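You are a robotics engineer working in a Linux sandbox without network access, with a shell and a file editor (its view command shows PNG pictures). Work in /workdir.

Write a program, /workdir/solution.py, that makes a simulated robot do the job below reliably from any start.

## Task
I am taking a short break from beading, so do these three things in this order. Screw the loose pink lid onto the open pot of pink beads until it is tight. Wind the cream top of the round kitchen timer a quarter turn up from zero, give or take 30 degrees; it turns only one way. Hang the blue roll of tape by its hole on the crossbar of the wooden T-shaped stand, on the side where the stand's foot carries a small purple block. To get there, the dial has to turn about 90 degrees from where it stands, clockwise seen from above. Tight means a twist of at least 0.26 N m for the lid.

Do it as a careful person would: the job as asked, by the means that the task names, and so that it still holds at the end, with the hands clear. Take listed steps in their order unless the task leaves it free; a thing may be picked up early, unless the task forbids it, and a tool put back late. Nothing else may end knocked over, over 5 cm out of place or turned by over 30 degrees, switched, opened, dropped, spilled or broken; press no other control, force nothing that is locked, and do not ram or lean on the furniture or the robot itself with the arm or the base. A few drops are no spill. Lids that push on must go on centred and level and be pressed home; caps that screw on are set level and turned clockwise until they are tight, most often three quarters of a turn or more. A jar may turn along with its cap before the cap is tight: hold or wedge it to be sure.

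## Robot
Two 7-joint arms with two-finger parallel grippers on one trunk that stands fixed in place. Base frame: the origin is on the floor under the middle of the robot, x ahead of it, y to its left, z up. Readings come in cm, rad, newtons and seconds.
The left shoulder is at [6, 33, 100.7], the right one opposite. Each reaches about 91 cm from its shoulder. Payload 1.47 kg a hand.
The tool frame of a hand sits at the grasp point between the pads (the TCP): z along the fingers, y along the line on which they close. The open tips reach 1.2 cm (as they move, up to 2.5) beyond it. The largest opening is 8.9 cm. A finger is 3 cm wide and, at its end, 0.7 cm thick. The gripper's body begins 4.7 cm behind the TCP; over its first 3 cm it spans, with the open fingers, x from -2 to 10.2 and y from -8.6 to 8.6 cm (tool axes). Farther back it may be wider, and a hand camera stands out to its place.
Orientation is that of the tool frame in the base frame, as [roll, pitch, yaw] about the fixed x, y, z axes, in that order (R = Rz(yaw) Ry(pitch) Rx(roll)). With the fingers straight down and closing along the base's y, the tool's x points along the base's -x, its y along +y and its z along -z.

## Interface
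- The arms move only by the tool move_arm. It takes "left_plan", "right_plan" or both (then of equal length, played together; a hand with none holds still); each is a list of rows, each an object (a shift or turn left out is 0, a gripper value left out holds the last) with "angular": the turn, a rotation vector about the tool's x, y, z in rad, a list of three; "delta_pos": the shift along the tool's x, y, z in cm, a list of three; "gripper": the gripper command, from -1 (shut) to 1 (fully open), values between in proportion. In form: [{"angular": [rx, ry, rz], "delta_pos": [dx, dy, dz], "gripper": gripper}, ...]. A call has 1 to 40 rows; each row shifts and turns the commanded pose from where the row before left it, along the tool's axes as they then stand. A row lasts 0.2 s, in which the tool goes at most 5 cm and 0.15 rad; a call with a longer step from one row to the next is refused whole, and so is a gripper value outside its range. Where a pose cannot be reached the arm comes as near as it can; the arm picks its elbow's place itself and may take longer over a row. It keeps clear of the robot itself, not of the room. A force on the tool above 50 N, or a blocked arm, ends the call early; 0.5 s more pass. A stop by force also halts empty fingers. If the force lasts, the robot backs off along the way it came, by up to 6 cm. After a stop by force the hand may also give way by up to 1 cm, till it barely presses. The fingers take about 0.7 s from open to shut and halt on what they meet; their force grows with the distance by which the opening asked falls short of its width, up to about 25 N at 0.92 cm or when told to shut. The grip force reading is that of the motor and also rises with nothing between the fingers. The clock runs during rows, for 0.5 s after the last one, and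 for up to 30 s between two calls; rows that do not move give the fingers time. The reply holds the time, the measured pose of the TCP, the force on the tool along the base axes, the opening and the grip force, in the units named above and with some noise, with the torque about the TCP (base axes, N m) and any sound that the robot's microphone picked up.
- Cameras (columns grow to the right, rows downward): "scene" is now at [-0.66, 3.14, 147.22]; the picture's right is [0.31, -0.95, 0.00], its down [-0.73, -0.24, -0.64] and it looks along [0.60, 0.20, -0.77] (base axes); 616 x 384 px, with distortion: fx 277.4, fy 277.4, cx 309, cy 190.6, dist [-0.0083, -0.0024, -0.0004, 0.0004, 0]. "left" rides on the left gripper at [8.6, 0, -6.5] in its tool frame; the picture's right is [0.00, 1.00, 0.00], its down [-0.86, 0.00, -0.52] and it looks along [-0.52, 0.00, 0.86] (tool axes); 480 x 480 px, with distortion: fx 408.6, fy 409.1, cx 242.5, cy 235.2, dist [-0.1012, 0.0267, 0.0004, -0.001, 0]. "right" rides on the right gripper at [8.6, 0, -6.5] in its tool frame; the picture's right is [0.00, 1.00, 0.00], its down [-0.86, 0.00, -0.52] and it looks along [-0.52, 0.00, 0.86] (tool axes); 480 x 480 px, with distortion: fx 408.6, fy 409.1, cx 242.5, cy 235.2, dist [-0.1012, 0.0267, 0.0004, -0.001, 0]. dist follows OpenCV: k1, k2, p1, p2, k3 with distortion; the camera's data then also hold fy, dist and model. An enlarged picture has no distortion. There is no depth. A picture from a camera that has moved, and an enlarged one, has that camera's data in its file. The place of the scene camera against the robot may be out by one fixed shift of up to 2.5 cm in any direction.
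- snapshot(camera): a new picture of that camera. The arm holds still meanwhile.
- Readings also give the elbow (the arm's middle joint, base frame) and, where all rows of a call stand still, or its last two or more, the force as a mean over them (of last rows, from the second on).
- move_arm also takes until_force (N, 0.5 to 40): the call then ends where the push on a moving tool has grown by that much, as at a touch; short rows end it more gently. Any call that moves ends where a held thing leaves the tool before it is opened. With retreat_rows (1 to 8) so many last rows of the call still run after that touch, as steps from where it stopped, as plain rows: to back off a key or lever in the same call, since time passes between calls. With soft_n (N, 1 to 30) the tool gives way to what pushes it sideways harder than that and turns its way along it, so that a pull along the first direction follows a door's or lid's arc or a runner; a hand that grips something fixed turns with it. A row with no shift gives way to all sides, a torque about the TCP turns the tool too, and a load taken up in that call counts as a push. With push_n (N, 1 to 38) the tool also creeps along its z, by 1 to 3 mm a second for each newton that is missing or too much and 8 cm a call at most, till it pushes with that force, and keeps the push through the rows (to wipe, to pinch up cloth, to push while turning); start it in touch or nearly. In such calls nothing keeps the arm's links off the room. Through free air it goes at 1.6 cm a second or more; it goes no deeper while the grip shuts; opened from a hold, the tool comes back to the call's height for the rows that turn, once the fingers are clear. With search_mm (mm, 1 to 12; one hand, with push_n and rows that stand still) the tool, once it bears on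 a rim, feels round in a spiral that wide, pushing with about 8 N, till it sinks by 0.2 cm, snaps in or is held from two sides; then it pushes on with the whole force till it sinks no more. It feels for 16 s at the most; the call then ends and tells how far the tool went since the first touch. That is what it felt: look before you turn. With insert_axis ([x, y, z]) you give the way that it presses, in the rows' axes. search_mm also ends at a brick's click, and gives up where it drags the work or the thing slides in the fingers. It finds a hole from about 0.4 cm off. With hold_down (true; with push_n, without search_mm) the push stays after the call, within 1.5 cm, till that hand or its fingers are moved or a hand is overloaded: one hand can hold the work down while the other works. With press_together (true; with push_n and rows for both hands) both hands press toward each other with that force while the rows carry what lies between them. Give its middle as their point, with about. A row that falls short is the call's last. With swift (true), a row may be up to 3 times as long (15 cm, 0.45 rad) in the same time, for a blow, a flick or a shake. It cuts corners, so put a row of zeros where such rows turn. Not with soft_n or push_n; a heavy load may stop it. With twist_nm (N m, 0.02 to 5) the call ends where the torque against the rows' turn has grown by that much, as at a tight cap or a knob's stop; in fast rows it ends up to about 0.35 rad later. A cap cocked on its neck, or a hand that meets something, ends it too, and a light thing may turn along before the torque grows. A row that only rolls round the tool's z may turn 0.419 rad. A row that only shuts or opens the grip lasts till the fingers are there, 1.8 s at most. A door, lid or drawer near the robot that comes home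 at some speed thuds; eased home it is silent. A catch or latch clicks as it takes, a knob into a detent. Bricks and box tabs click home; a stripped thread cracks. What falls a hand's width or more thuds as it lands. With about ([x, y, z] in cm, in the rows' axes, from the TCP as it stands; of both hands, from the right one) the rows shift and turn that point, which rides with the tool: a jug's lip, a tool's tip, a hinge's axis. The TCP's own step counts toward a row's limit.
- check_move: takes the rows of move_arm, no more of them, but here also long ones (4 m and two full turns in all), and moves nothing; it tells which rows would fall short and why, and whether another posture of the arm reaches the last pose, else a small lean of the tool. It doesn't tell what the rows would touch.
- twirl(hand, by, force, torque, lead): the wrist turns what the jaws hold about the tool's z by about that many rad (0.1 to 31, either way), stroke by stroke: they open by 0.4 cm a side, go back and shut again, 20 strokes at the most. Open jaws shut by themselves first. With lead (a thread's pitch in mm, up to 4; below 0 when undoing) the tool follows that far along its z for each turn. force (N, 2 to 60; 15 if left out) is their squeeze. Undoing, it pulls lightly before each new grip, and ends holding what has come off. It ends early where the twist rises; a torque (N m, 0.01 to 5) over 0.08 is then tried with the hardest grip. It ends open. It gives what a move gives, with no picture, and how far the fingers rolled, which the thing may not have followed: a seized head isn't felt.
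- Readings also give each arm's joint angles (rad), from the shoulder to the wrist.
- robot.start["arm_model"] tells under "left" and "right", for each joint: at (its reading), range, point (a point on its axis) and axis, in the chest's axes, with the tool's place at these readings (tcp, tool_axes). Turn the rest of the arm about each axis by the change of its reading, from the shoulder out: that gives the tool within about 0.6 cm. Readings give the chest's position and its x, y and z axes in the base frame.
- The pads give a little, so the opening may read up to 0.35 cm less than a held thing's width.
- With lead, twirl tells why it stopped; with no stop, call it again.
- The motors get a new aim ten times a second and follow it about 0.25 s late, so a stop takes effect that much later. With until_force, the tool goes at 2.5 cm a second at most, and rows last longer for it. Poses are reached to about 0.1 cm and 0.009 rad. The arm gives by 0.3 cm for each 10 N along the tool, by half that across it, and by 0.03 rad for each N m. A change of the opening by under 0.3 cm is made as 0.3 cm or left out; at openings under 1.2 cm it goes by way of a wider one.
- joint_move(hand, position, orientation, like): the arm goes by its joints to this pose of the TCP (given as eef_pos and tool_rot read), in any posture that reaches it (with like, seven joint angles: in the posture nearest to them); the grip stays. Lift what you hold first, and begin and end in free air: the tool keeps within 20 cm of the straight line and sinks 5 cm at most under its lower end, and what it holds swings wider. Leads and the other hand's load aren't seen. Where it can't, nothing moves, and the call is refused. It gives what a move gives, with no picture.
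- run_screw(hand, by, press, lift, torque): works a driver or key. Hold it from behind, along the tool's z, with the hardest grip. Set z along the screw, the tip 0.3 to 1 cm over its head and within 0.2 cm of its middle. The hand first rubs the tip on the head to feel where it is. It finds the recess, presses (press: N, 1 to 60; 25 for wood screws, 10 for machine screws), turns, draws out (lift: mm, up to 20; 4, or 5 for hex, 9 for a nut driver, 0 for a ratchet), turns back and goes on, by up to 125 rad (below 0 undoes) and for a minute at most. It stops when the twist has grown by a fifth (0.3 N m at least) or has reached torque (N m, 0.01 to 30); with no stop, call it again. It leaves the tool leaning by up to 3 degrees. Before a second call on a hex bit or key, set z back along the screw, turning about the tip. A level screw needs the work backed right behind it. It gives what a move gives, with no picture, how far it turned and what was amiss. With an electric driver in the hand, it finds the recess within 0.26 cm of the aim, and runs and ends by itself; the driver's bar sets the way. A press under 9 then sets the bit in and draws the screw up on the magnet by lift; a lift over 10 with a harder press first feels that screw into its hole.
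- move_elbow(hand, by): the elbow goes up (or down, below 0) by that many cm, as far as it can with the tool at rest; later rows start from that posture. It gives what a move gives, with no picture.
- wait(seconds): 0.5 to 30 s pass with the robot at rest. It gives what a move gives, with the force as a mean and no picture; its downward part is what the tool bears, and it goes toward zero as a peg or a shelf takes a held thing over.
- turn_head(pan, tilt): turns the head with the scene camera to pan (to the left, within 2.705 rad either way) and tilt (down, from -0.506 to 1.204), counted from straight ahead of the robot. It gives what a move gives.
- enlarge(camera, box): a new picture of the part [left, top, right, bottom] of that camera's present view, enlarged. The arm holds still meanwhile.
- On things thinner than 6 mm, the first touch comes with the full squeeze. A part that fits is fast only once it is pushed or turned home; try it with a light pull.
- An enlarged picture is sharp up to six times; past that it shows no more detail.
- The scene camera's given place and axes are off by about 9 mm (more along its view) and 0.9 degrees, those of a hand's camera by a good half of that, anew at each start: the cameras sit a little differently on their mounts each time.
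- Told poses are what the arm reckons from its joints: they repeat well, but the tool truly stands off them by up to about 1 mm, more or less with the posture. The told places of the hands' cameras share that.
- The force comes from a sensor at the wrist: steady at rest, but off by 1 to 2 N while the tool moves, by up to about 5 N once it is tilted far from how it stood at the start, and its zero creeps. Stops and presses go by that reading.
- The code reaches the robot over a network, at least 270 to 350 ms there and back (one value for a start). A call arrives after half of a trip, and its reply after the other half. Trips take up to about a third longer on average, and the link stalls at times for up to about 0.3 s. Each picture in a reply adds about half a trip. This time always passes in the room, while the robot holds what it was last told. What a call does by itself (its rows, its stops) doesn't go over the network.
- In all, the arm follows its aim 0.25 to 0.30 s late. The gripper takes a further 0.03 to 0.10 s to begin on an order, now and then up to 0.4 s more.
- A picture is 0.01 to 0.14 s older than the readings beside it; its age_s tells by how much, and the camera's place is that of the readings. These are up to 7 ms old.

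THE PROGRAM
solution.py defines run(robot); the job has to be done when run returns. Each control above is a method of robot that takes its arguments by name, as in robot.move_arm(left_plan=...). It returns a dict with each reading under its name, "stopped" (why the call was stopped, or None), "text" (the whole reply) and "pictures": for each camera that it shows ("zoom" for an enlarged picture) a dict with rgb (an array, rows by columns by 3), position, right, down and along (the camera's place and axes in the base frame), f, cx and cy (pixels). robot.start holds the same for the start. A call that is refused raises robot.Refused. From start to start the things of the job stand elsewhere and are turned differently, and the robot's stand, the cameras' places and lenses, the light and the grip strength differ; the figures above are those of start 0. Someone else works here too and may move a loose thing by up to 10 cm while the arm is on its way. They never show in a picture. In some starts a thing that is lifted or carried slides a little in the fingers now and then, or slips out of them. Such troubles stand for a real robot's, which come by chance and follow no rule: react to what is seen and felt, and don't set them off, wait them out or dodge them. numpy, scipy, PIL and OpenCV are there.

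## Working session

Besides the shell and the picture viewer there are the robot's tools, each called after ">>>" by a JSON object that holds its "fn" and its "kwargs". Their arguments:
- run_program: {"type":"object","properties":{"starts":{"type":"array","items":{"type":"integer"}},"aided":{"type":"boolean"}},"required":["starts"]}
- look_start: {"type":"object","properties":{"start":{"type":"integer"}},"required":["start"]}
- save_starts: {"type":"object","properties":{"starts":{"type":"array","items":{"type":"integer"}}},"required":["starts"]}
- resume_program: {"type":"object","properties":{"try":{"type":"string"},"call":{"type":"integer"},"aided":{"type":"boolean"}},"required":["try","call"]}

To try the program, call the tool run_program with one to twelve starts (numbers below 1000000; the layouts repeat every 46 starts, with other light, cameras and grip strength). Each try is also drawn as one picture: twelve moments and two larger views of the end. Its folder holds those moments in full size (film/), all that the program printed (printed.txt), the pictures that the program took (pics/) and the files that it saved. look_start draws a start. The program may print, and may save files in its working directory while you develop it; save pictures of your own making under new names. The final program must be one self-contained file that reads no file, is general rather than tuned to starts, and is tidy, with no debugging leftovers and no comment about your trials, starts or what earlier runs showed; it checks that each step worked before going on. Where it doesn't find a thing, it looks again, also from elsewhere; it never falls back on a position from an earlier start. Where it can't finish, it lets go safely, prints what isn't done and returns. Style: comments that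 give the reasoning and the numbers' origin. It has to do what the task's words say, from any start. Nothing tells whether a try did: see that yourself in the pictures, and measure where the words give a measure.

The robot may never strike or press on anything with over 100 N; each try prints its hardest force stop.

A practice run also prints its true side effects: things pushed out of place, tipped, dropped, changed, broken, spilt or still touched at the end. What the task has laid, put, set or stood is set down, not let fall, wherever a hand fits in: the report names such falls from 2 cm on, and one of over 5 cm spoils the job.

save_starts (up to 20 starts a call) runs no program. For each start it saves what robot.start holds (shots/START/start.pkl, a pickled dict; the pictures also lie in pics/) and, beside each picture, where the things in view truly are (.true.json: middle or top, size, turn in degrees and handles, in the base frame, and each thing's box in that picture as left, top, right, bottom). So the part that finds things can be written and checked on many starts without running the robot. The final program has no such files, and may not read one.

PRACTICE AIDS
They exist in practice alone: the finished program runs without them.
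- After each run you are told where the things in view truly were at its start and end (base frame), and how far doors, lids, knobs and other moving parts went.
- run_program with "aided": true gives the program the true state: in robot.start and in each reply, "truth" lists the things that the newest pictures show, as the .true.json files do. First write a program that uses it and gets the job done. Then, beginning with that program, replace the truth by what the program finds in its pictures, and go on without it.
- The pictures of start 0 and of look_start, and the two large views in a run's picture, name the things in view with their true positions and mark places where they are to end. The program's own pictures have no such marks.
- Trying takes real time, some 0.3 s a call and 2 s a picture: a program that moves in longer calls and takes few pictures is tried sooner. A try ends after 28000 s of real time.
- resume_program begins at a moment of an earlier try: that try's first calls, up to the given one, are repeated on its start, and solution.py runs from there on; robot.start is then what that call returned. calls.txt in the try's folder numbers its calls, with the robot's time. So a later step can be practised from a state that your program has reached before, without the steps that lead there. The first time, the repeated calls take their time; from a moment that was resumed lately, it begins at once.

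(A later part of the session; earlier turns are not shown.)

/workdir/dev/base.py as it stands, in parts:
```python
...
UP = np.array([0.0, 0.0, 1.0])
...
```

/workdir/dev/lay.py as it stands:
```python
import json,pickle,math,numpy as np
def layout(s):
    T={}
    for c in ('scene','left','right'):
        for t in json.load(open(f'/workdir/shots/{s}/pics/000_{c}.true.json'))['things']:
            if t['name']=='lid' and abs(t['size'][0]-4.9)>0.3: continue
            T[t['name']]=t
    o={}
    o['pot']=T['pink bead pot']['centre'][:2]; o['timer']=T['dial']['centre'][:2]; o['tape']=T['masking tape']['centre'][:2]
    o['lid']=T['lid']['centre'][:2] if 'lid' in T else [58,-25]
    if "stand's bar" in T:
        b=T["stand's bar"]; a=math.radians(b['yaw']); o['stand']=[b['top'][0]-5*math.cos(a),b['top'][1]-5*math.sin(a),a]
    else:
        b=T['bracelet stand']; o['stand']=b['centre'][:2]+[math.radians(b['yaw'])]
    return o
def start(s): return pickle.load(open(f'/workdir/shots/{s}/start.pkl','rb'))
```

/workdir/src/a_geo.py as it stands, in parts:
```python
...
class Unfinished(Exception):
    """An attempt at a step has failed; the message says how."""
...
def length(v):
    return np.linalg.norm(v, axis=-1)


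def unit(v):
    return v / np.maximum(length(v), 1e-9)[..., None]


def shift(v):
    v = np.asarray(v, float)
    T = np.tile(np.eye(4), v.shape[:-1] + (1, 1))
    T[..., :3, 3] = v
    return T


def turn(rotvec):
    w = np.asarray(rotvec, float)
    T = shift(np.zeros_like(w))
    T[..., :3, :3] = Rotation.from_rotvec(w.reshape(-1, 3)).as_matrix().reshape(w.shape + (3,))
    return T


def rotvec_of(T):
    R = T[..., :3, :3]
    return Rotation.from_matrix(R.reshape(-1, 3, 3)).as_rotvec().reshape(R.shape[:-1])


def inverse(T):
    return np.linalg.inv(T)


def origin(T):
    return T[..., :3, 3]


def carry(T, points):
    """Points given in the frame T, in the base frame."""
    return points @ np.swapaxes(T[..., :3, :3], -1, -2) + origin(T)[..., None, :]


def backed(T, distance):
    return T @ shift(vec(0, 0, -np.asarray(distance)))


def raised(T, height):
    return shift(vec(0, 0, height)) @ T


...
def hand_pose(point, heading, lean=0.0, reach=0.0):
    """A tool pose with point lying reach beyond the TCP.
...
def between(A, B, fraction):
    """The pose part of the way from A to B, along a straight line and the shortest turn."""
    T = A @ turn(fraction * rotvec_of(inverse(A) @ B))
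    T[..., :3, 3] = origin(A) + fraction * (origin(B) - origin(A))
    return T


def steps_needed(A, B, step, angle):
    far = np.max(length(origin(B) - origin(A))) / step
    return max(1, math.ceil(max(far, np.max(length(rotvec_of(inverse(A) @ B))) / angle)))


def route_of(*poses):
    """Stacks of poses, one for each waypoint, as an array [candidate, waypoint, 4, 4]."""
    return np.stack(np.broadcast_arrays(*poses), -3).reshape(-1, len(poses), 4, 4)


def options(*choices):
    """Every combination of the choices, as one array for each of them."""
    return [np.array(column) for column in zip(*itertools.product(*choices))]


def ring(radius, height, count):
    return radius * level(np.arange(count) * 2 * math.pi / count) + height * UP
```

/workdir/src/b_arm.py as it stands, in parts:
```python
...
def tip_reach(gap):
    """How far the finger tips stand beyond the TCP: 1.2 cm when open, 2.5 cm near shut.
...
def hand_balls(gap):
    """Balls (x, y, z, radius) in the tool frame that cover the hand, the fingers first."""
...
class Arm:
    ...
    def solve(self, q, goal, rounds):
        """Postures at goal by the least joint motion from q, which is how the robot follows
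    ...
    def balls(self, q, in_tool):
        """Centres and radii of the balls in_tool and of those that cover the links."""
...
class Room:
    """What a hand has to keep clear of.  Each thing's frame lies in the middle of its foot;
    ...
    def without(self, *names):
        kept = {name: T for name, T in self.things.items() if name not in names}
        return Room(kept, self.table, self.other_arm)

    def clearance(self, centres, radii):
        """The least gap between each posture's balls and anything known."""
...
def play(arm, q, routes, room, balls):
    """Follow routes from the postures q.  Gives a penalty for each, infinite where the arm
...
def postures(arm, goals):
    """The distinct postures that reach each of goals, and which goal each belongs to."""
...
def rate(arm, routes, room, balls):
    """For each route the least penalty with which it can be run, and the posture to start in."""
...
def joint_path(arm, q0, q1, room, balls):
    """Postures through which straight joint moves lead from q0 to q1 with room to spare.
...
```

```bash
cd /workdir
rm src/e_tapeplan.py
cat > src/d_body.py <<'E'
# --------------------------------------------------------------------------- moving

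class Slipped(Unfinished):
    """The held thing has left the hand."""


class Body:
    """The robot's controls, with its latest readings."""

    def __init__(self, robot):
        self.robot = robot
        self.state = robot.start
        self.arms = {side: Arm(robot.start, side) for side in ("left", "right")}

    def call(self, control, **arguments):
        try:
            reply = getattr(self.robot, control)(**arguments)
        except self.robot.Refused as refusal:
            raise Unfinished(f"{control} was refused: {refusal}") from refusal
        if "left_eef_pos" in reply:
            self.state = reply
        return reply

    def pose(self, side):
        angles = Rotation.from_euler("xyz", self.state[side + "_tool_rot"])
        return shift(self.state[side + "_eef_pos"]) @ turn(angles.as_rotvec())

    def joints(self, side):
        return np.array(self.state[side + "_joint angles"])

    def gap(self, side):
        return self.state[side + "_finger_gap"]

    def force(self, side):
        return np.array(self.state[side + "_ft_force"])

    def twist(self, side, centre):
        """The torque on the tool about the vertical through centre, in N m."""
        lever = (origin(self.pose(side)) - centre) / 100
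        return self.state[side + "_torque"][2] + np.cross(lever, self.force(side))[2]

    def bulk(self, side):
        centres, radii = self.arms[side].balls(self.joints(side)[None], hand_balls(self.gap(side)))
        return centres[0], radii

    def rows(self, side, rows, **stops):
        """Run rows; gives the reason if they were stopped."""
        for first in range(0, len(rows), 40):
            stopped = self.call("move_arm", **{side + "_plan": rows[first:first + 40]},
                                **stops)["stopped"]
            if stopped and "left the tool" in stopped:
                raise Slipped("it slipped from the fingers")
            if stopped:
                return stopped
        return None

    def follow(self, side, waypoints, step=4.0, angle=0.14, rest=0, **stops):
        """Go straight from waypoint to waypoint, by at most step and angle in each row."""
        poses = [self.pose(side)]
        for goal in waypoints:
            start, count = poses[-1], steps_needed(poses[-1], goal, step, angle)
            poses += [between(start, goal, k / count) for k in range(1, count + 1)]
        steps = [inverse(A) @ B for A, B in zip(poses, poses[1:])]
        rows = [{"delta_pos": origin(T).tolist(), "angular": rotvec_of(T).tolist()} for T in steps]
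        return self.rows(side, rows + [{}] * rest, **stops)

    def move(self, side, *waypoints, within=0.5, **how):
        """Follow the waypoints and make sure of ending within so many cm of the last."""
        for _ in range(3):
            stopped = self.follow(side, waypoints, **how)
            if stopped:
                raise Unfinished(f"the {side} hand met something on its way")
            miss = inverse(self.pose(side)) @ waypoints[-1]
            if length(origin(miss)) < within and length(rotvec_of(miss)) < 0.04:
                return
            waypoints = waypoints[-1:]
        if length(origin(miss)) > 0.5 or length(rotvec_of(miss)) > 0.06:
            raise Unfinished(f"the {side} hand fell short of its goal")

    def reach(self, side, *waypoints, within=0.15):
        """Move in among things, slowly, stopping at 7 N: thrice the sensor's noise in motion."""
        self.move(side, *waypoints, within=within, step=1.5, until_force=7)

    def grip(self, side, gap):
        self.rows(side, [{"gripper": 2 * gap / FULL_GAP - 1}])

    def grasp(self, side, width, name):
        """Shut the hand on something that wide.  The pads give by up to 0.35 cm."""
        self.grip(side, 0.0)
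        if not width - 0.45 < self.gap(side) < width + 0.35:
            raise Unfinished(f"the fingers shut at {self.gap(side):.1f} cm, not on the {name}")

    def travel(self, side, goal, room):
        """Take the empty hand to the posture goal, by its joints."""
        arm, q = self.arms[side], self.joints(side)
        for corner in joint_path(arm, q, goal, room, hand_balls(self.gap(side))):
            # Pieces of 0.9 rad keep the tool within the 20 cm of its line that joint_move allows.
            pieces = math.ceil(np.abs(corner - q).max() / 0.9 - 0.02)
            for k in range(1, pieces + 1):
                like = q + (corner - q) * k / pieces
                T = arm.pose(like[None])[0]
                angles = Rotation.from_matrix(T[:3, :3]).as_euler("xyz")
                if self.call("joint_move", hand=side, position=origin(T).tolist(),
                             orientation=angles.tolist(), like=like.tolist())["stopped"]:
                    raise Unfinished(f"the {side} arm met something on its way")
            q = corner


E
cat > src/e_plans.py <<'E'
# --------------------------------------------------------------------------- ways to do the steps

HEADINGS = np.arange(24) * 15 * DEG
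LOOK_BACK = 9.0      # from this far before a grasp, the thing is in the middle of the picture


def choose(arm, routes, costs, room, balls, what):
    """The best of the routes: its index, and the posture in which to begin it."""
    penalty, start = rate(arm, routes, room, balls)
    best = int(np.argmin(penalty + costs))
    if not np.isfinite(penalty[best]):
        raise Unfinished(f"found no way to {what}")
    return best, start[best]


def effort(arm, q, routes):
    """A small cost for turning the hand far from how it stands now."""
    return 0.1 * length(rotvec_of(inverse(arm.pose(q[None])) @ routes[:, 0]))


# The lid.  It runs down its thread in some 260 degrees.  One hand does the first 200, in which
# the thread takes 0.035 N m and the table can hold the pot; two hands do the rest.
LID_GAP, POT_GAP, TURN_GAP = 7.0, 7.2, 6.3
RUN_DOWN = 200 * DEG
STROKE = 60 * DEG
LID_TIPS = 0.1       # the finger tips stay this far over the lid's lower edge


def lid_grasp(foot, heading, lean=0.0):
    return hand_pose(foot + LID_TIPS * UP, heading, lean, tip_reach(2 * LID_RADIUS))


def screwing_route(pot, heading):
    """Over the pot, down on it, round with the lid, and up again."""
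    seat = pot + LID_LOOSE * UP
    turns = [lid_grasp(seat, heading - RUN_DOWN * k / 4) for k in range(5)]
    return route_of(ring_view(turns[0]), raised(turns[0], 2.0), *turns, raised(turns[-1], 6.0))


def ring_view(seated):
    """Beside the pot, from where the held lid hides none of its ring."""
    return seated @ shift(vec(-5.5, 0, -2.4))


def holding_route(pot, heading):
    """The steadying hand comes in low, 22 degrees off level so that its body clears the table,
    and takes the pot under its shoulder with the finger tips, out of the other hand's way."""
    grasp = hand_pose(pot + 2.6 * UP, heading, -68 * DEG, 1.5)
    return route_of(raised(backed(grasp, LOOK_BACK), 3.0), backed(grasp, 6.0), grasp)


def tightening_route(pot, heading):
    """The turning hand leans 20 degrees away from the steadying one, and its stroke stays
    within 30 degrees of facing it, which keeps their knuckles apart."""
    seat = pot + (LID_TIGHT + 0.1) * UP
    first, middle, last = (lid_grasp(seat, heading + k * STROKE / 2, 20 * DEG) for k in (1, 0, -1))
    return route_of(backed(first, LOOK_BACK), first, middle, last, backed(last, LOOK_BACK))


def two_hand_penalties(arms, spots, room):
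    """How well both hands can work on the pot at each of spots, [spot, heading]."""
    headings = np.arange(-135, 46, 15) * DEG
    pot, heading = spots[:, None], headings[None]
    penalty, _ = rate(arms["left"], holding_route(pot, heading), room, hand_balls(POT_GAP))
    turning = tightening_route(pot, heading)
    fit = np.isfinite(penalty)
    if fit.any():
        penalty[fit] += rate(arms["right"], turning[fit], room, hand_balls(TURN_GAP))[0]
    return penalty.reshape(len(spots), -1), headings


def workplace_penalties(arms, spots, room):
    """How well the whole closing can be done at each of spots."""
    penalty = two_hand_penalties(arms, spots, room)[0].min(1)
    fit = np.isfinite(penalty)
    if fit.any():
        routes = screwing_route(spots[fit][:, None], HEADINGS[None, ::2])
        screwing, _ = rate(arms["right"], routes, room, hand_balls(LID_GAP))
        penalty[fit] += screwing.reshape(fit.sum(), -1).min(1)
    return penalty


def pot_route(source, target, heading, lean):
    """The pot goes upright and 1.5 cm over the table, so that a slip would not spill it."""
    take, leave = (hand_pose(foot + 2.2 * UP, heading, lean, tip_reach(2 * POT_RADIUS))
                   for foot in (source, target))
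    return route_of(backed(take, LOOK_BACK), take, raised(take, 1.5), raised(leave, 1.5), leave,
                    backed(leave, LOOK_BACK))


def pot_ways():
    heading, lean = options(HEADINGS, np.array([0, -15, 15, -30]) * DEG)
    return heading, lean, np.abs(lean) * 2


def free_for_pot(source, targets, room):
    """Whether the pot has 1 cm to spare along the straight line to each of targets."""
    line = source + np.linspace(0, 1, 30)[None, :, None] * (targets - source)[:, None]
    free = room.clearance(line + 3.5 * UP, POT_RADIUS) > 1.0
    if room.table is not None:
        spare = room.table.to_clutter(line)
        free &= spare.min(-1) > np.minimum(spare[:, 0] - 0.5, POT_RADIUS + 1.0)
    return free


# The timer.  It runs back by 0.1 degree a second once wound, so it is wound a little past
# the quarter, which leaves it within the 30 degrees allowed for seven minutes.
WIND = 102 * DEG
TIMER_GAP = 8.5


def winding_route(timer, heading, lean, angle):
    """The finger tips stay 0.9 cm over the timer's base, which must not be gripped."""
    tips = timer + (TIMER_BASE + 0.9) * UP
    turns = [hand_pose(tips, heading - angle * k / 4, lean, tip_reach(2 * TIMER_RADIUS))
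             for k in range(5)]
    return route_of(backed(turns[0], LOOK_BACK), *turns, backed(turns[-1], 7.0))


# The tape.
HANG_AT = 5.5        # from the post: leaves 1.75 cm of bar beyond the tape and room for the hand
PICK_GAP, WALL_GAP, RELEASE_GAP = 5.6, 2.2, 3.5
TAPE_BALLS = np.c_[np.r_[ring(4.7, 0.7, 16), ring(4.7, 1.8, 16)], np.full(32, 0.95)]


def wall_grasp(side, lean):
    """The tool's pose in the tape's frame when it holds the wall on the tape's x axis.

    One finger goes into the hole, where its two edges meet the wall along a chord.  A leaning
    finger makes a longer chord, and its lowest corner stays 0.4 cm over the table.
    """
    sin, cos = abs(math.sin(lean)), math.cos(lean)
    tip_height = 0.4 + FINGER_WIDTH / 2 * sin
    ahead = FINGER_WIDTH / 2 * cos
    behind = FINGER_WIDTH / 2 / cos + (TAPE_WIDTH - tip_height) * sin / cos
    inner = math.sqrt(TAPE_HOLE ** 2 - ((ahead + behind) / 2) ** 2)
    along = -side * np.sign(lean) * (behind - ahead) / 2
    tip = vec((inner + TAPE_RADIUS) / 2, along, tip_height)
    return hand_pose(tip, side * math.pi / 2, lean, tip_reach(WALL_GAP))


def with_tape(grasp):
    held = np.c_[carry(inverse(grasp), TAPE_BALLS[:, :3]), TAPE_BALLS[:, 3]]
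    return np.r_[hand_balls(WALL_GAP), held]


def hanging_ways():
    """Ways to present the tape to the bar, as turns in the stand's frame, and their costs.

    The hand may be on either face of the tape and anywhere round it.  As the hole is six
    times as wide as the bar, the tape may also be askew, which gives the arm more reach.
    """
    askew = [(0.0, 0.0)] + [(a * DEG, b * 45 * DEG) for a in (14, 27) for b in range(8)]
    face, clock, askew = options((1, -1), np.arange(12) * 30 * DEG, askew)
    amount, way = askew.T
    ways = (turn(vec(0, amount * np.cos(way), amount * np.sin(way)))
            @ turn(vec(0, face * math.pi / 2, 0)) @ turn(vec(0, 0, clock)))
    return ways, (amount / (16 * DEG)) ** 2


def hanging_route(stand, ways, grasp):
    """Before the bar's end, threaded on, lowered onto the bar, fingers drawn out, and away.

    The bar goes through the hole 0.6 cm off its middle, away from the finger that is in it.
    """
    normal = ways[..., :3, 2]
    pitch = np.abs(normal[..., 2])
    sag = TAPE_HOLE * np.sqrt(1 - pitch ** 2) - TAPE_WIDTH / 2 * pitch - BAR_RADIUS

    def at(distance, drop, aside):
        middle = shift(vec(distance, 0, BAR_HEIGHT - drop))
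        return stand @ middle @ ways @ shift(vec(aside, 0, -TAPE_WIDTH / 2)) @ grasp

    skew = TAPE_RADIUS * length(normal[..., 1:])
    lowered = at(HANG_AT, sag, 0)
    drawn = shift(3.2 * normal @ stand[:3, :3].T) @ lowered
    return route_of(at(BAR_REACH + 3.0 + skew, 0, 0.6), at(HANG_AT, 0, 0.6), lowered, drawn,
                    backed(drawn, 6.0))


def hanging_penalties(arm, q, routes, room, grasp):
    """Play the hanging routes from the postures q: the tape held, then the hand open."""
    threading, q = play(arm, q, routes[:, :2], room, with_tape(grasp))
    return threading + play(arm, q, routes[:, 1:], room, hand_balls(RELEASE_GAP))[0]


def detours(A, B, stand):
    """Ways from A to B for the held tape: straight, over the stand, and round it."""
    middle = between(A, B, 0.5)
    outward = unit((origin(middle) - origin(stand)) * (1, 1, 0))
    high = TABLE + POST_HEIGHT + 13.0
    return [route_of(A, between(A, B, 0.3), between(A, B, 0.7), B),
            route_of(A, shift(10 * outward) @ between(A, B, 0.35),
                     shift(10 * outward) @ between(A, B, 0.8), B),
            route_of(A, *(raised(T, high - T[..., 2, 3]) for T in (A, B)), B)]


def duration(routes):
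    """Seconds that routes take at the rows' top speed."""
    steps = inverse(routes[:, :-1]) @ routes[:, 1:]
    return np.maximum(length(origin(steps)) / 20, length(rotvec_of(steps)) / 0.7).sum(-1)


@dataclass
class TapePlan:
    cost: float
    posture: np.ndarray      # at the look before the pick
    pick: np.ndarray         # the tool's pose at the pick, in the frame of the lying tape
    grasp: np.ndarray        # the same, counted from the gripped place on the wall
    carry: np.ndarray        # waypoints from the lifted tape to the bar's end
    way: np.ndarray


def plan_tape(arm, tape, room):
    """Find the hanging first, as it has the least room, and then work back to the pick."""
    stand, (ways, costs), plans = room.things["stand"], hanging_ways(), []
    for side, lean in itertools.product((1, -1), (-22 * DEG, 22 * DEG, -38 * DEG)):
        grasp = wall_grasp(side, lean)
        routes = hanging_route(stand, ways, grasp)
        q, which = postures(arm, routes[:, 0])
        if not len(q):
            continue
        hanging = hanging_penalties(arm, q, routes[which], room, grasp) + costs[which]
        best = [i for i in np.argsort(hanging)[:8] if np.isfinite(hanging[i])]
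        if not best:
            continue
        index, place = options(best, HEADINGS[::2])
        pick = turn(vec(0, 0, place)) @ grasp
        lifted = raised(tape @ pick, 9.0)
        for back in detours(routes[which[index], 0], lifted, stand):
            carrying, q_lifted = play(arm, q[index], back, room, with_tape(grasp))
            picking, q_look = play(
                arm, q_lifted, route_of(lifted, tape @ pick, backed(tape @ pick, LOOK_BACK + 3)),
                room, hand_balls(PICK_GAP))
            total = hanging[index] + carrying + picking + 0.5 * duration(back) + abs(lean)
            i = int(np.argmin(total))
            plans.append(TapePlan(total[i], q_look[i], pick[i], grasp, back[i, ::-1],
                                  ways[which[index[i]]]))
    plans = [plan for plan in plans if np.isfinite(plan.cost)]
    if not plans:
        raise Unfinished("found no way to bring the tape to the bar")
    return min(plans, key=lambda plan: plan.cost)


E
cat > dev/t4.py <<'E'
import sys,time
sys.path.insert(0,'/workdir/dev')
import lay
for f in ('a_geo','b_arm','e_plans'): exec(open(f'/workdir/src/{f}.py').read())
st=lay.start(0); arms={h:Arm(st,h) for h in ('left','right')}
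for s in range(20):
    L=lay.layout(s); t0=time.time()
    stand=shift([*L['stand'][:2],TABLE])@turn([0,0,L['stand'][2]])
    room=Room({'stand':stand,**{k:shift([*L[k],TABLE]) for k in ('pot','timer','tape')}})
    pot=origin(room.things['pot'])
    p,h=two_hand_penalties(arms,pot[None],room.without('pot'))
    w=workplace_penalties(arms,pot[None],room.without('pot'))
    t1=time.time(); out=[]
    for side in arms:
        heading,lean=options(HEADINGS,np.array([0,-12,12,-24,24])*DEG)
        pen,_=rate(arms[side],winding_route(origin(room.things['timer']),heading,lean,WIND),room.without('timer'),hand_balls(TIMER_GAP))
        i=np.argmin(pen+6*abs(lean)); out.append('%s %.1f l%d'%(side[0],pen[i],lean[i]/DEG))
    t2=time.time()
    try:
        tp=plan_tape(arms['left'],room.things['tape'],room.without('tape')); tp='%.1f dur %.1f'%(tp.cost,duration(tp.carry[None])[0])
    except Unfinished: tp=None
    print(s,'pot',pot[:2],'%.1f h%d w%.1f'%(p.min(),h[p.argmin()]/DEG,w[0]),'timer',out,'tape',tp,'t',np.round([t1-t0,t2-t1,time.time()-t2],1),flush=True)
E
timeout 570 python3 dev/t4.py
```

```text
0 pot [ 56.8 -11. ] 0.6 h-90 w0.6 timer ['l inf l0', 'r 0.0 l-12'] tape 6.4 dur 4.2 t [0.2 0.3 4.5]
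1 pot [ 67.  -12.1] inf h-135 winf timer ['l 0.0 l0', 'r 0.0 l0'] tape 5.4 dur 2.6 t [0.1 0.6 4.5]
2 pot [ 37.5 -14.1] inf h-135 winf timer ['l inf l0', 'r 0.0 l0'] tape 7.5 dur 3.0 t [0.1 0.4 4. ]
3 pot [ 43.9 -10. ] inf h-135 winf timer ['l 0.0 l-24', 'r 0.0 l0'] tape 15.0 dur 3.8 t [0.1 0.4 3.1]
4 pot [ 65.4 -32.9] inf h-135 winf timer ['l 0.0 l-12', 'r 0.0 l0'] tape 5.5 dur 2.5 t [0.1 0.4 4.4]
5 pot [57.1 -2. ] 0.8 h-75 winf timer ['l inf l0', 'r 0.0 l0'] tape 5.3 dur 2.3 t [0.1 0.4 3.9]
6 pot [ 77.8 -30.8] inf h-135 winf timer ['l 0.0 l0', 'r 0.0 l0'] tape 5.3 dur 2.2 t [0.  0.5 4.4]
7 pot [ 54.7 -14.2] 0.8 h-14 w0.8 timer ['l inf l0', 'r 0.0 l0'] tape 9.5 dur 4.3 t [0.1 0.3 3.1]
8 pot [ 54.7 -32.9] 0.8 h-29 w0.8 timer ['l inf l0', 'r 0.0 l0'] tape 6.4 dur 4.3 t [0.1 0.4 4. ]
9 pot [ 62.3 -23.2] 0.7 h0 w0.7 timer ['l 0.0 l0', 'r 0.0 l0'] tape 5.3 dur 2.3 t [0.1 0.4 4.6]
10 pot [48.1 -4.1] 1.8 h-90 w1.8 timer ['l 0.0 l0', 'r 0.0 l0'] tape 9.6 dur 4.4 t [0.1 0.5 2.7]
11 pot [ 63.5 -38.8] inf h-135 winf timer ['l 0.0 l-12', 'r 0.0 l0'] tape 5.3 dur 2.2 t [0.  0.5 4.4]
12 pot [53.8 -4.1] 0.8 h-90 w0.8 timer ['l 0.0 l-12', 'r 0.0 l0'] tape 9.6 dur 4.4 t [0.2 0.5 2.5]
13 pot [ 66.  -11.5] 4.0 h-75 w4.0 timer ['l inf l0', 'r 0.0 l-24'] tape 9.4 dur 4.3 t [0.1 0.2 2.4]
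14 pot [ 53.2 -11.6] 0.9 h-75 w0.9 timer ['l 0.0 l-12', 'r inf l0'] tape 6.3 dur 2.5 t [0.1 0.2 4.3]
15 pot [ 65.7 -23.5] 0.7 h-75 w0.7 timer ['l 0.0 l0', 'r 0.0 l-12'] tape 6.2 dur 2.6 t [0.1 0.4 3.7]
16 pot [ 54.4 -13.3] 0.9 h-14 w0.9 timer ['l 0.0 l0', 'r 0.0 l0'] tape 7.2 dur 4.4 t [0.1 0.4 2.7]
17 pot [58.   8.4] 0.6 h-90 w0.7 timer ['l inf l0', 'r 0.0 l0'] tape 5.6 dur 2.9 t [0.1 0.3 4.8]
18 pot [ 66.3 -18.2] inf h-135 winf timer ['l 0.0 l0', 'r 0.0 l0'] tape 5.2 dur 2.2 t [0.1 0.6 4.5]
19 pot [ 56.5 -38.7] 0.7 h-29 w0.7 timer ['l inf l0', 'r 0.0 l-12'] tape 5.3 dur 2.3 t [0.1 0.3 5.7]
```

```bash
cd /workdir && cat > dev/t5.py <<'E'
import sys,time
sys.path.insert(0,'/workdir/dev')
import lay
for f in ('a_geo','b_arm','e_plans'): exec(open(f'/workdir/src/{f}.py').read())
st=lay.start(0); arms={h:Arm(st,h) for h in ('left','right')}
rng=np.random.default_rng(0)
def many(arm,goal):
    q=rng.uniform(arm.low,arm.high,(300,7)); q[:,1]=rng.uniform(-1,1.2,300); q[:,2]=rng.uniform(-1.5,1.5,300)
    q,ok=arm.solve(q,np.repeat(goal[None],300,0),60); return q[ok]
for s in (2,3,18):
    L=lay.layout(s)
    stand=shift([*L['stand'][:2],TABLE])@turn([0,0,L['stand'][2]])
    room=Room({'stand':stand,**{k:shift([*L[k],TABLE]) for k in ('pot','timer','tape')}})
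    pot=origin(room.things['pot']); r=room.without('pot')
    for h in np.arange(-120,46,30):
        hr=holding_route(pot,h*DEG); tr=tightening_route(pot,h*DEG)
        q=many(arms['left'],hr[0,0]); p=[np.inf]
        if len(q): p,_=play(arms['left'],q,np.repeat(hr,len(q),0),r,hand_balls(POT_GAP))
        print(s,h,rate(arms['left'],hr,r,hand_balls(POT_GAP))[0].round(1),rate(arms['right'],tr,r,hand_balls(TURN_GAP))[0].round(1),len(q),np.round(np.min(p),1),q[np.argmin(p)].round(1) if len(q) else '')
E
python3 dev/t5.py
```

```text
2 -120 [inf] [inf] 152 inf [ 1.5  2.  -1.7  2.  -3.1  2.6 -1.7]
2 -90 [2.5] [inf] 193 2.1 [ 0.5  0.2  0.   2.5  1.9  1.  -2.7]
2 -60 [inf] [inf] 116 inf [-0.4  2.   1.4  2.7  0.2 -1.4 -2. ]
2 -30 [inf] [2.4] 172 inf [-0.9 -0.3  2.3  2.6 -2.1  0.8  2.9]
2 0 [inf] [0.7] 162 inf [ 2.3  1.4 -1.1  1.5  3.1 -0.8 -1.4]
2 30 [inf] [0.1] 100 inf [ 1.2  1.   0.5  1.3 -1.3  1.9  2.5]
3 -120 [inf] [inf] 172 3.7 [-0.1  1.7  1.6  0.7  2.7 -1.4  1.5]
3 -90 [inf] [inf] 175 inf [-1.   1.4  1.2  2.5 -0.4  0.1 -1.3]
3 -60 [inf] [1.3] 168 inf [ 2.5 -1.5 -1.8  2.8  0.1 -1.1 -1.6]
3 -30 [inf] [0.1] 165 inf [-2.6 -0.8 -2.4  2.5  0.7 -1.6 -0.4]
3 0 [inf] [0.] 176 inf [-3.1 -2.  -1.6  2.4  3.   2.4  1.6]
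3 30 [inf] [0.] 96 0.5 [ 0.6  1.3  1.3  1.5 -2.   2.3  2.4]
18 -120 [inf] [0.1] 0 inf 
18 -90 [inf] [0.] 110 inf [-2.1 -1.5  1.8  1.4  2.6  1.8 -1.9]
18 -60 [inf] [inf] 185 inf [-0.1  0.9  0.9  1.7  2.4  0.2  3.1]
18 -30 [inf] [inf] 181 inf [-1.2 -1.7  1.8  1.8  2.7  0.5 -1.1]
18 0 [0.7] [inf] 93 0.5 [ 0.7  0.8  0.3  1.6 -1.9  1.1  2.3]
18 30 [inf] [inf] 0 inf 
```

```bash
cd /workdir && sed -i 's/RUN_DOWN = 200/RUN_DOWN = 140/; s/does the first 200/does the first 140/' src/e_plans.py && cat > dev/t5.py <<'E'
import sys,time
sys.path.insert(0,'/workdir/dev')
import lay
for f in ('a_geo','b_arm','e_plans'): exec(open(f'/workdir/src/{f}.py').read())
st=lay.start(0); arms={h:Arm(st,h) for h in ('left','right')}
for s in (2,3,9,19):
    L=lay.layout(s)
    stand=shift([*L['stand'][:2],TABLE])@turn([0,0,L['stand'][2]])
    room=Room({'stand':stand,**{k:shift([*L[k],TABLE]) for k in ('pot','timer','tape')}})
    r=room.without('pot'); t=time.time()
    X,Y=np.arange(70,29,-4),np.arange(8,-45,-4)
    x,y=options(X,Y)
    P=workplace_penalties(arms,vec(x,y,TABLE),r).reshape(len(X),-1)
    print(s,L,time.time()-t); print('   ',' '.join('%4d'%v for v in Y))
    for xx,row in zip(X,P): print('%3d'%xx,' '.join('%4.1f'%v if v<99 else '   .' for v in row))
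E
python3 dev/t5.py
```

```text
2 {'pot': [37.5, -14.1], 'timer': [68.7, -19.5], 'tape': [37.9, 28.6], 'lid': [58, -25], 'stand': [55.935533905932736, 6.764466094067263, 2.356194490192345]} 4.2453742027282715
       8    4    0   -4   -8  -12  -16  -20  -24  -28  -32  -36  -40  -44
 70    .    .    .    .    .    .    .    .    .    .    .    .    .    .
 66    .    .    .    .  0.8    .    .    .    .    .    .    .    .    .
 62    .    .    .    .    .  6.3    .    .    .  0.7  0.7  1.0    .    .
 58    .    .    .    .  6.5  0.7  0.7  0.7  0.7  0.7  0.8  0.8    .    .
 54    .    .    .    .  4.4  1.2  0.7  0.7  0.8  0.8  0.8  0.8  0.7    .
 50    .    .    .    .  3.7  3.4  3.5  1.9  1.0  1.1  1.3  1.3  1.2  5.5
 46    .    .    .  6.6  4.1  4.0  5.6  4.5  4.0  3.5  3.1  2.7  2.3  3.5
 42    . 10.3  5.5  5.1    .    .    .    .    .    .    .    .    .  5.5
 38    .    .    .    .    .    .    .    .    .    .    .    .    .    .
 34    .    .    .    .    .    .    .    .    .    .    .    .    .    .
 30    .    .    .    .    .    .    .    .    .    .    .    .    .    .
3 {'pot': [43.9, -10.0], 'timer': [70.1, -11.7], 'tape': [33.9, 32.2], 'lid': [33.0, -30.0], 'stand': [40.27830737662829, 5.64005376803361, -2.234021442552742]} 4.239599943161011
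       8    4    0   -4   -8  -12  -16  -20  -24  -28  -32  -36  -40  -44
 70    .    .    .    .    .    .    .    .    .    .    .    .    .    .
 66    .  0.6  0.6  8.2    .    .    .    .    .    .    .    .    .    .
 62  0.6  0.6  0.6  0.6  8.5 19.6  4.6  0.7  1.0  0.7  1.3    .    .    .
 58  0.8  0.8  0.6  0.6  0.7  0.7  3.1  1.7  1.0  0.7  0.8  0.8    .    .
 54  1.7  0.9  1.1  1.1  1.2  2.5  4.0  2.6  0.8  1.6  0.8  0.8  2.4    .
 50    .    .  9.5  5.2  3.6  4.2    .  9.4  4.3  1.1  1.3  1.3  1.2  7.5
 46    .    .    .    .    .    .    .    .    .  8.4  3.1  2.7  2.3  3.5
 42    .    .    .    .    .    .    .    .    .    .    .    .    .  5.6
 38    .    .    .    .    .    .    .    .    .    .    .    .    .    .
 34    .    .    .    .    .    .    .    .    .    .    .    .    .    .
 30    .    .    .    .    .    .    .    .    .    .    .    .    .    .
9 {'pot': [62.3, -23.2], 'timer': [57.4, -5.7], 'tape': [50.4, 37.1], 'lid': [58, -25], 'stand': [57.6, 9.669872981077805, 2.0943951023931953]} 4.012148141860962
       8    4    0   -4   -8  -12  -16  -20  -24  -28  -32  -36  -40  -44
 70    .    .    .    .    .    .    .    .    .    .    .    .    .    .
 66    .    .    . 10.0 11.4    .    .    .    .    .    .    .    .    .
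 62    .    .    .    .    .    .  1.4  0.7  0.7  0.7  0.7  1.0    .    .
 58    .    .    .    .    .    .  1.5  0.7  0.7  0.7  0.8  0.8    .    .
 54    .    .    .    .    .    .  0.7  0.7  0.8  0.8  0.8  0.8  0.7    .
 50    .    .    .    .    .  5.6  4.0  2.5  1.0  1.1  1.3  1.3  1.2  5.5
 46    . 10.7  4.5  2.9  4.1  4.5  5.9  4.5  4.0  3.5  3.1  2.7  2.3  3.5
 42  3.7  3.8  4.3  5.1    .    .    .    .    .    .    .    .    .  5.5
 38    .    .    .    .    .    .    .    .    .    .    .    .    .    .
 34    .    .    .    .    .    .    .    .    .    .    .    .    .    .
 30    .    .    .    .    .    .    .    .    .    .    .    .    .    .
19 {'pot': [56.5, -38.7], 'timer': [77.7, -26.4], 'tape': [52.0, 26.2], 'lid': [58.0, -25.0], 'stand': [58.225502516487495, -2.1969541350954787, 1.53588974175501]} 4.121586561203003
       8    4    0   -4   -8  -12  -16  -20  -24  -28  -32  -36  -40  -44
 70    .    .    .    .    .  3.6    .    .    .    .    .    .    .    .
 66    .    .    .    .    .    .  8.9    .    .    .    .    .    .    .
 62    .    .    .    .    .    .    .  0.7  0.7  0.7  0.7  1.0    .    .
 58    .    .    .    .    .    .    .  1.0  0.7  0.7  0.8  0.8    .    .
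 54    .    .    .    .    .    .    .  4.8  0.8  0.8  0.8  0.8  1.4    .
 50    .    .    .    .    .    .  5.9  2.9  1.0  1.1  1.3  1.3  1.2  5.5
 46  7.8  8.3  9.4  7.7 10.5  9.3  6.9  4.5  4.0  3.5  3.1  2.7  2.3  3.5
 42  3.5  3.8  4.3  5.1    .    .    .    .    .    .    .    .    .  5.5
 38    .    .    .    .    .    .    .    .    .    .    .    .    .    .
 34    .    .    .    .    .    .    .    .    .    .    .    .    .    .
 30    .    .    .    .    .    .    .    .    .    .    .    .    .    .
```

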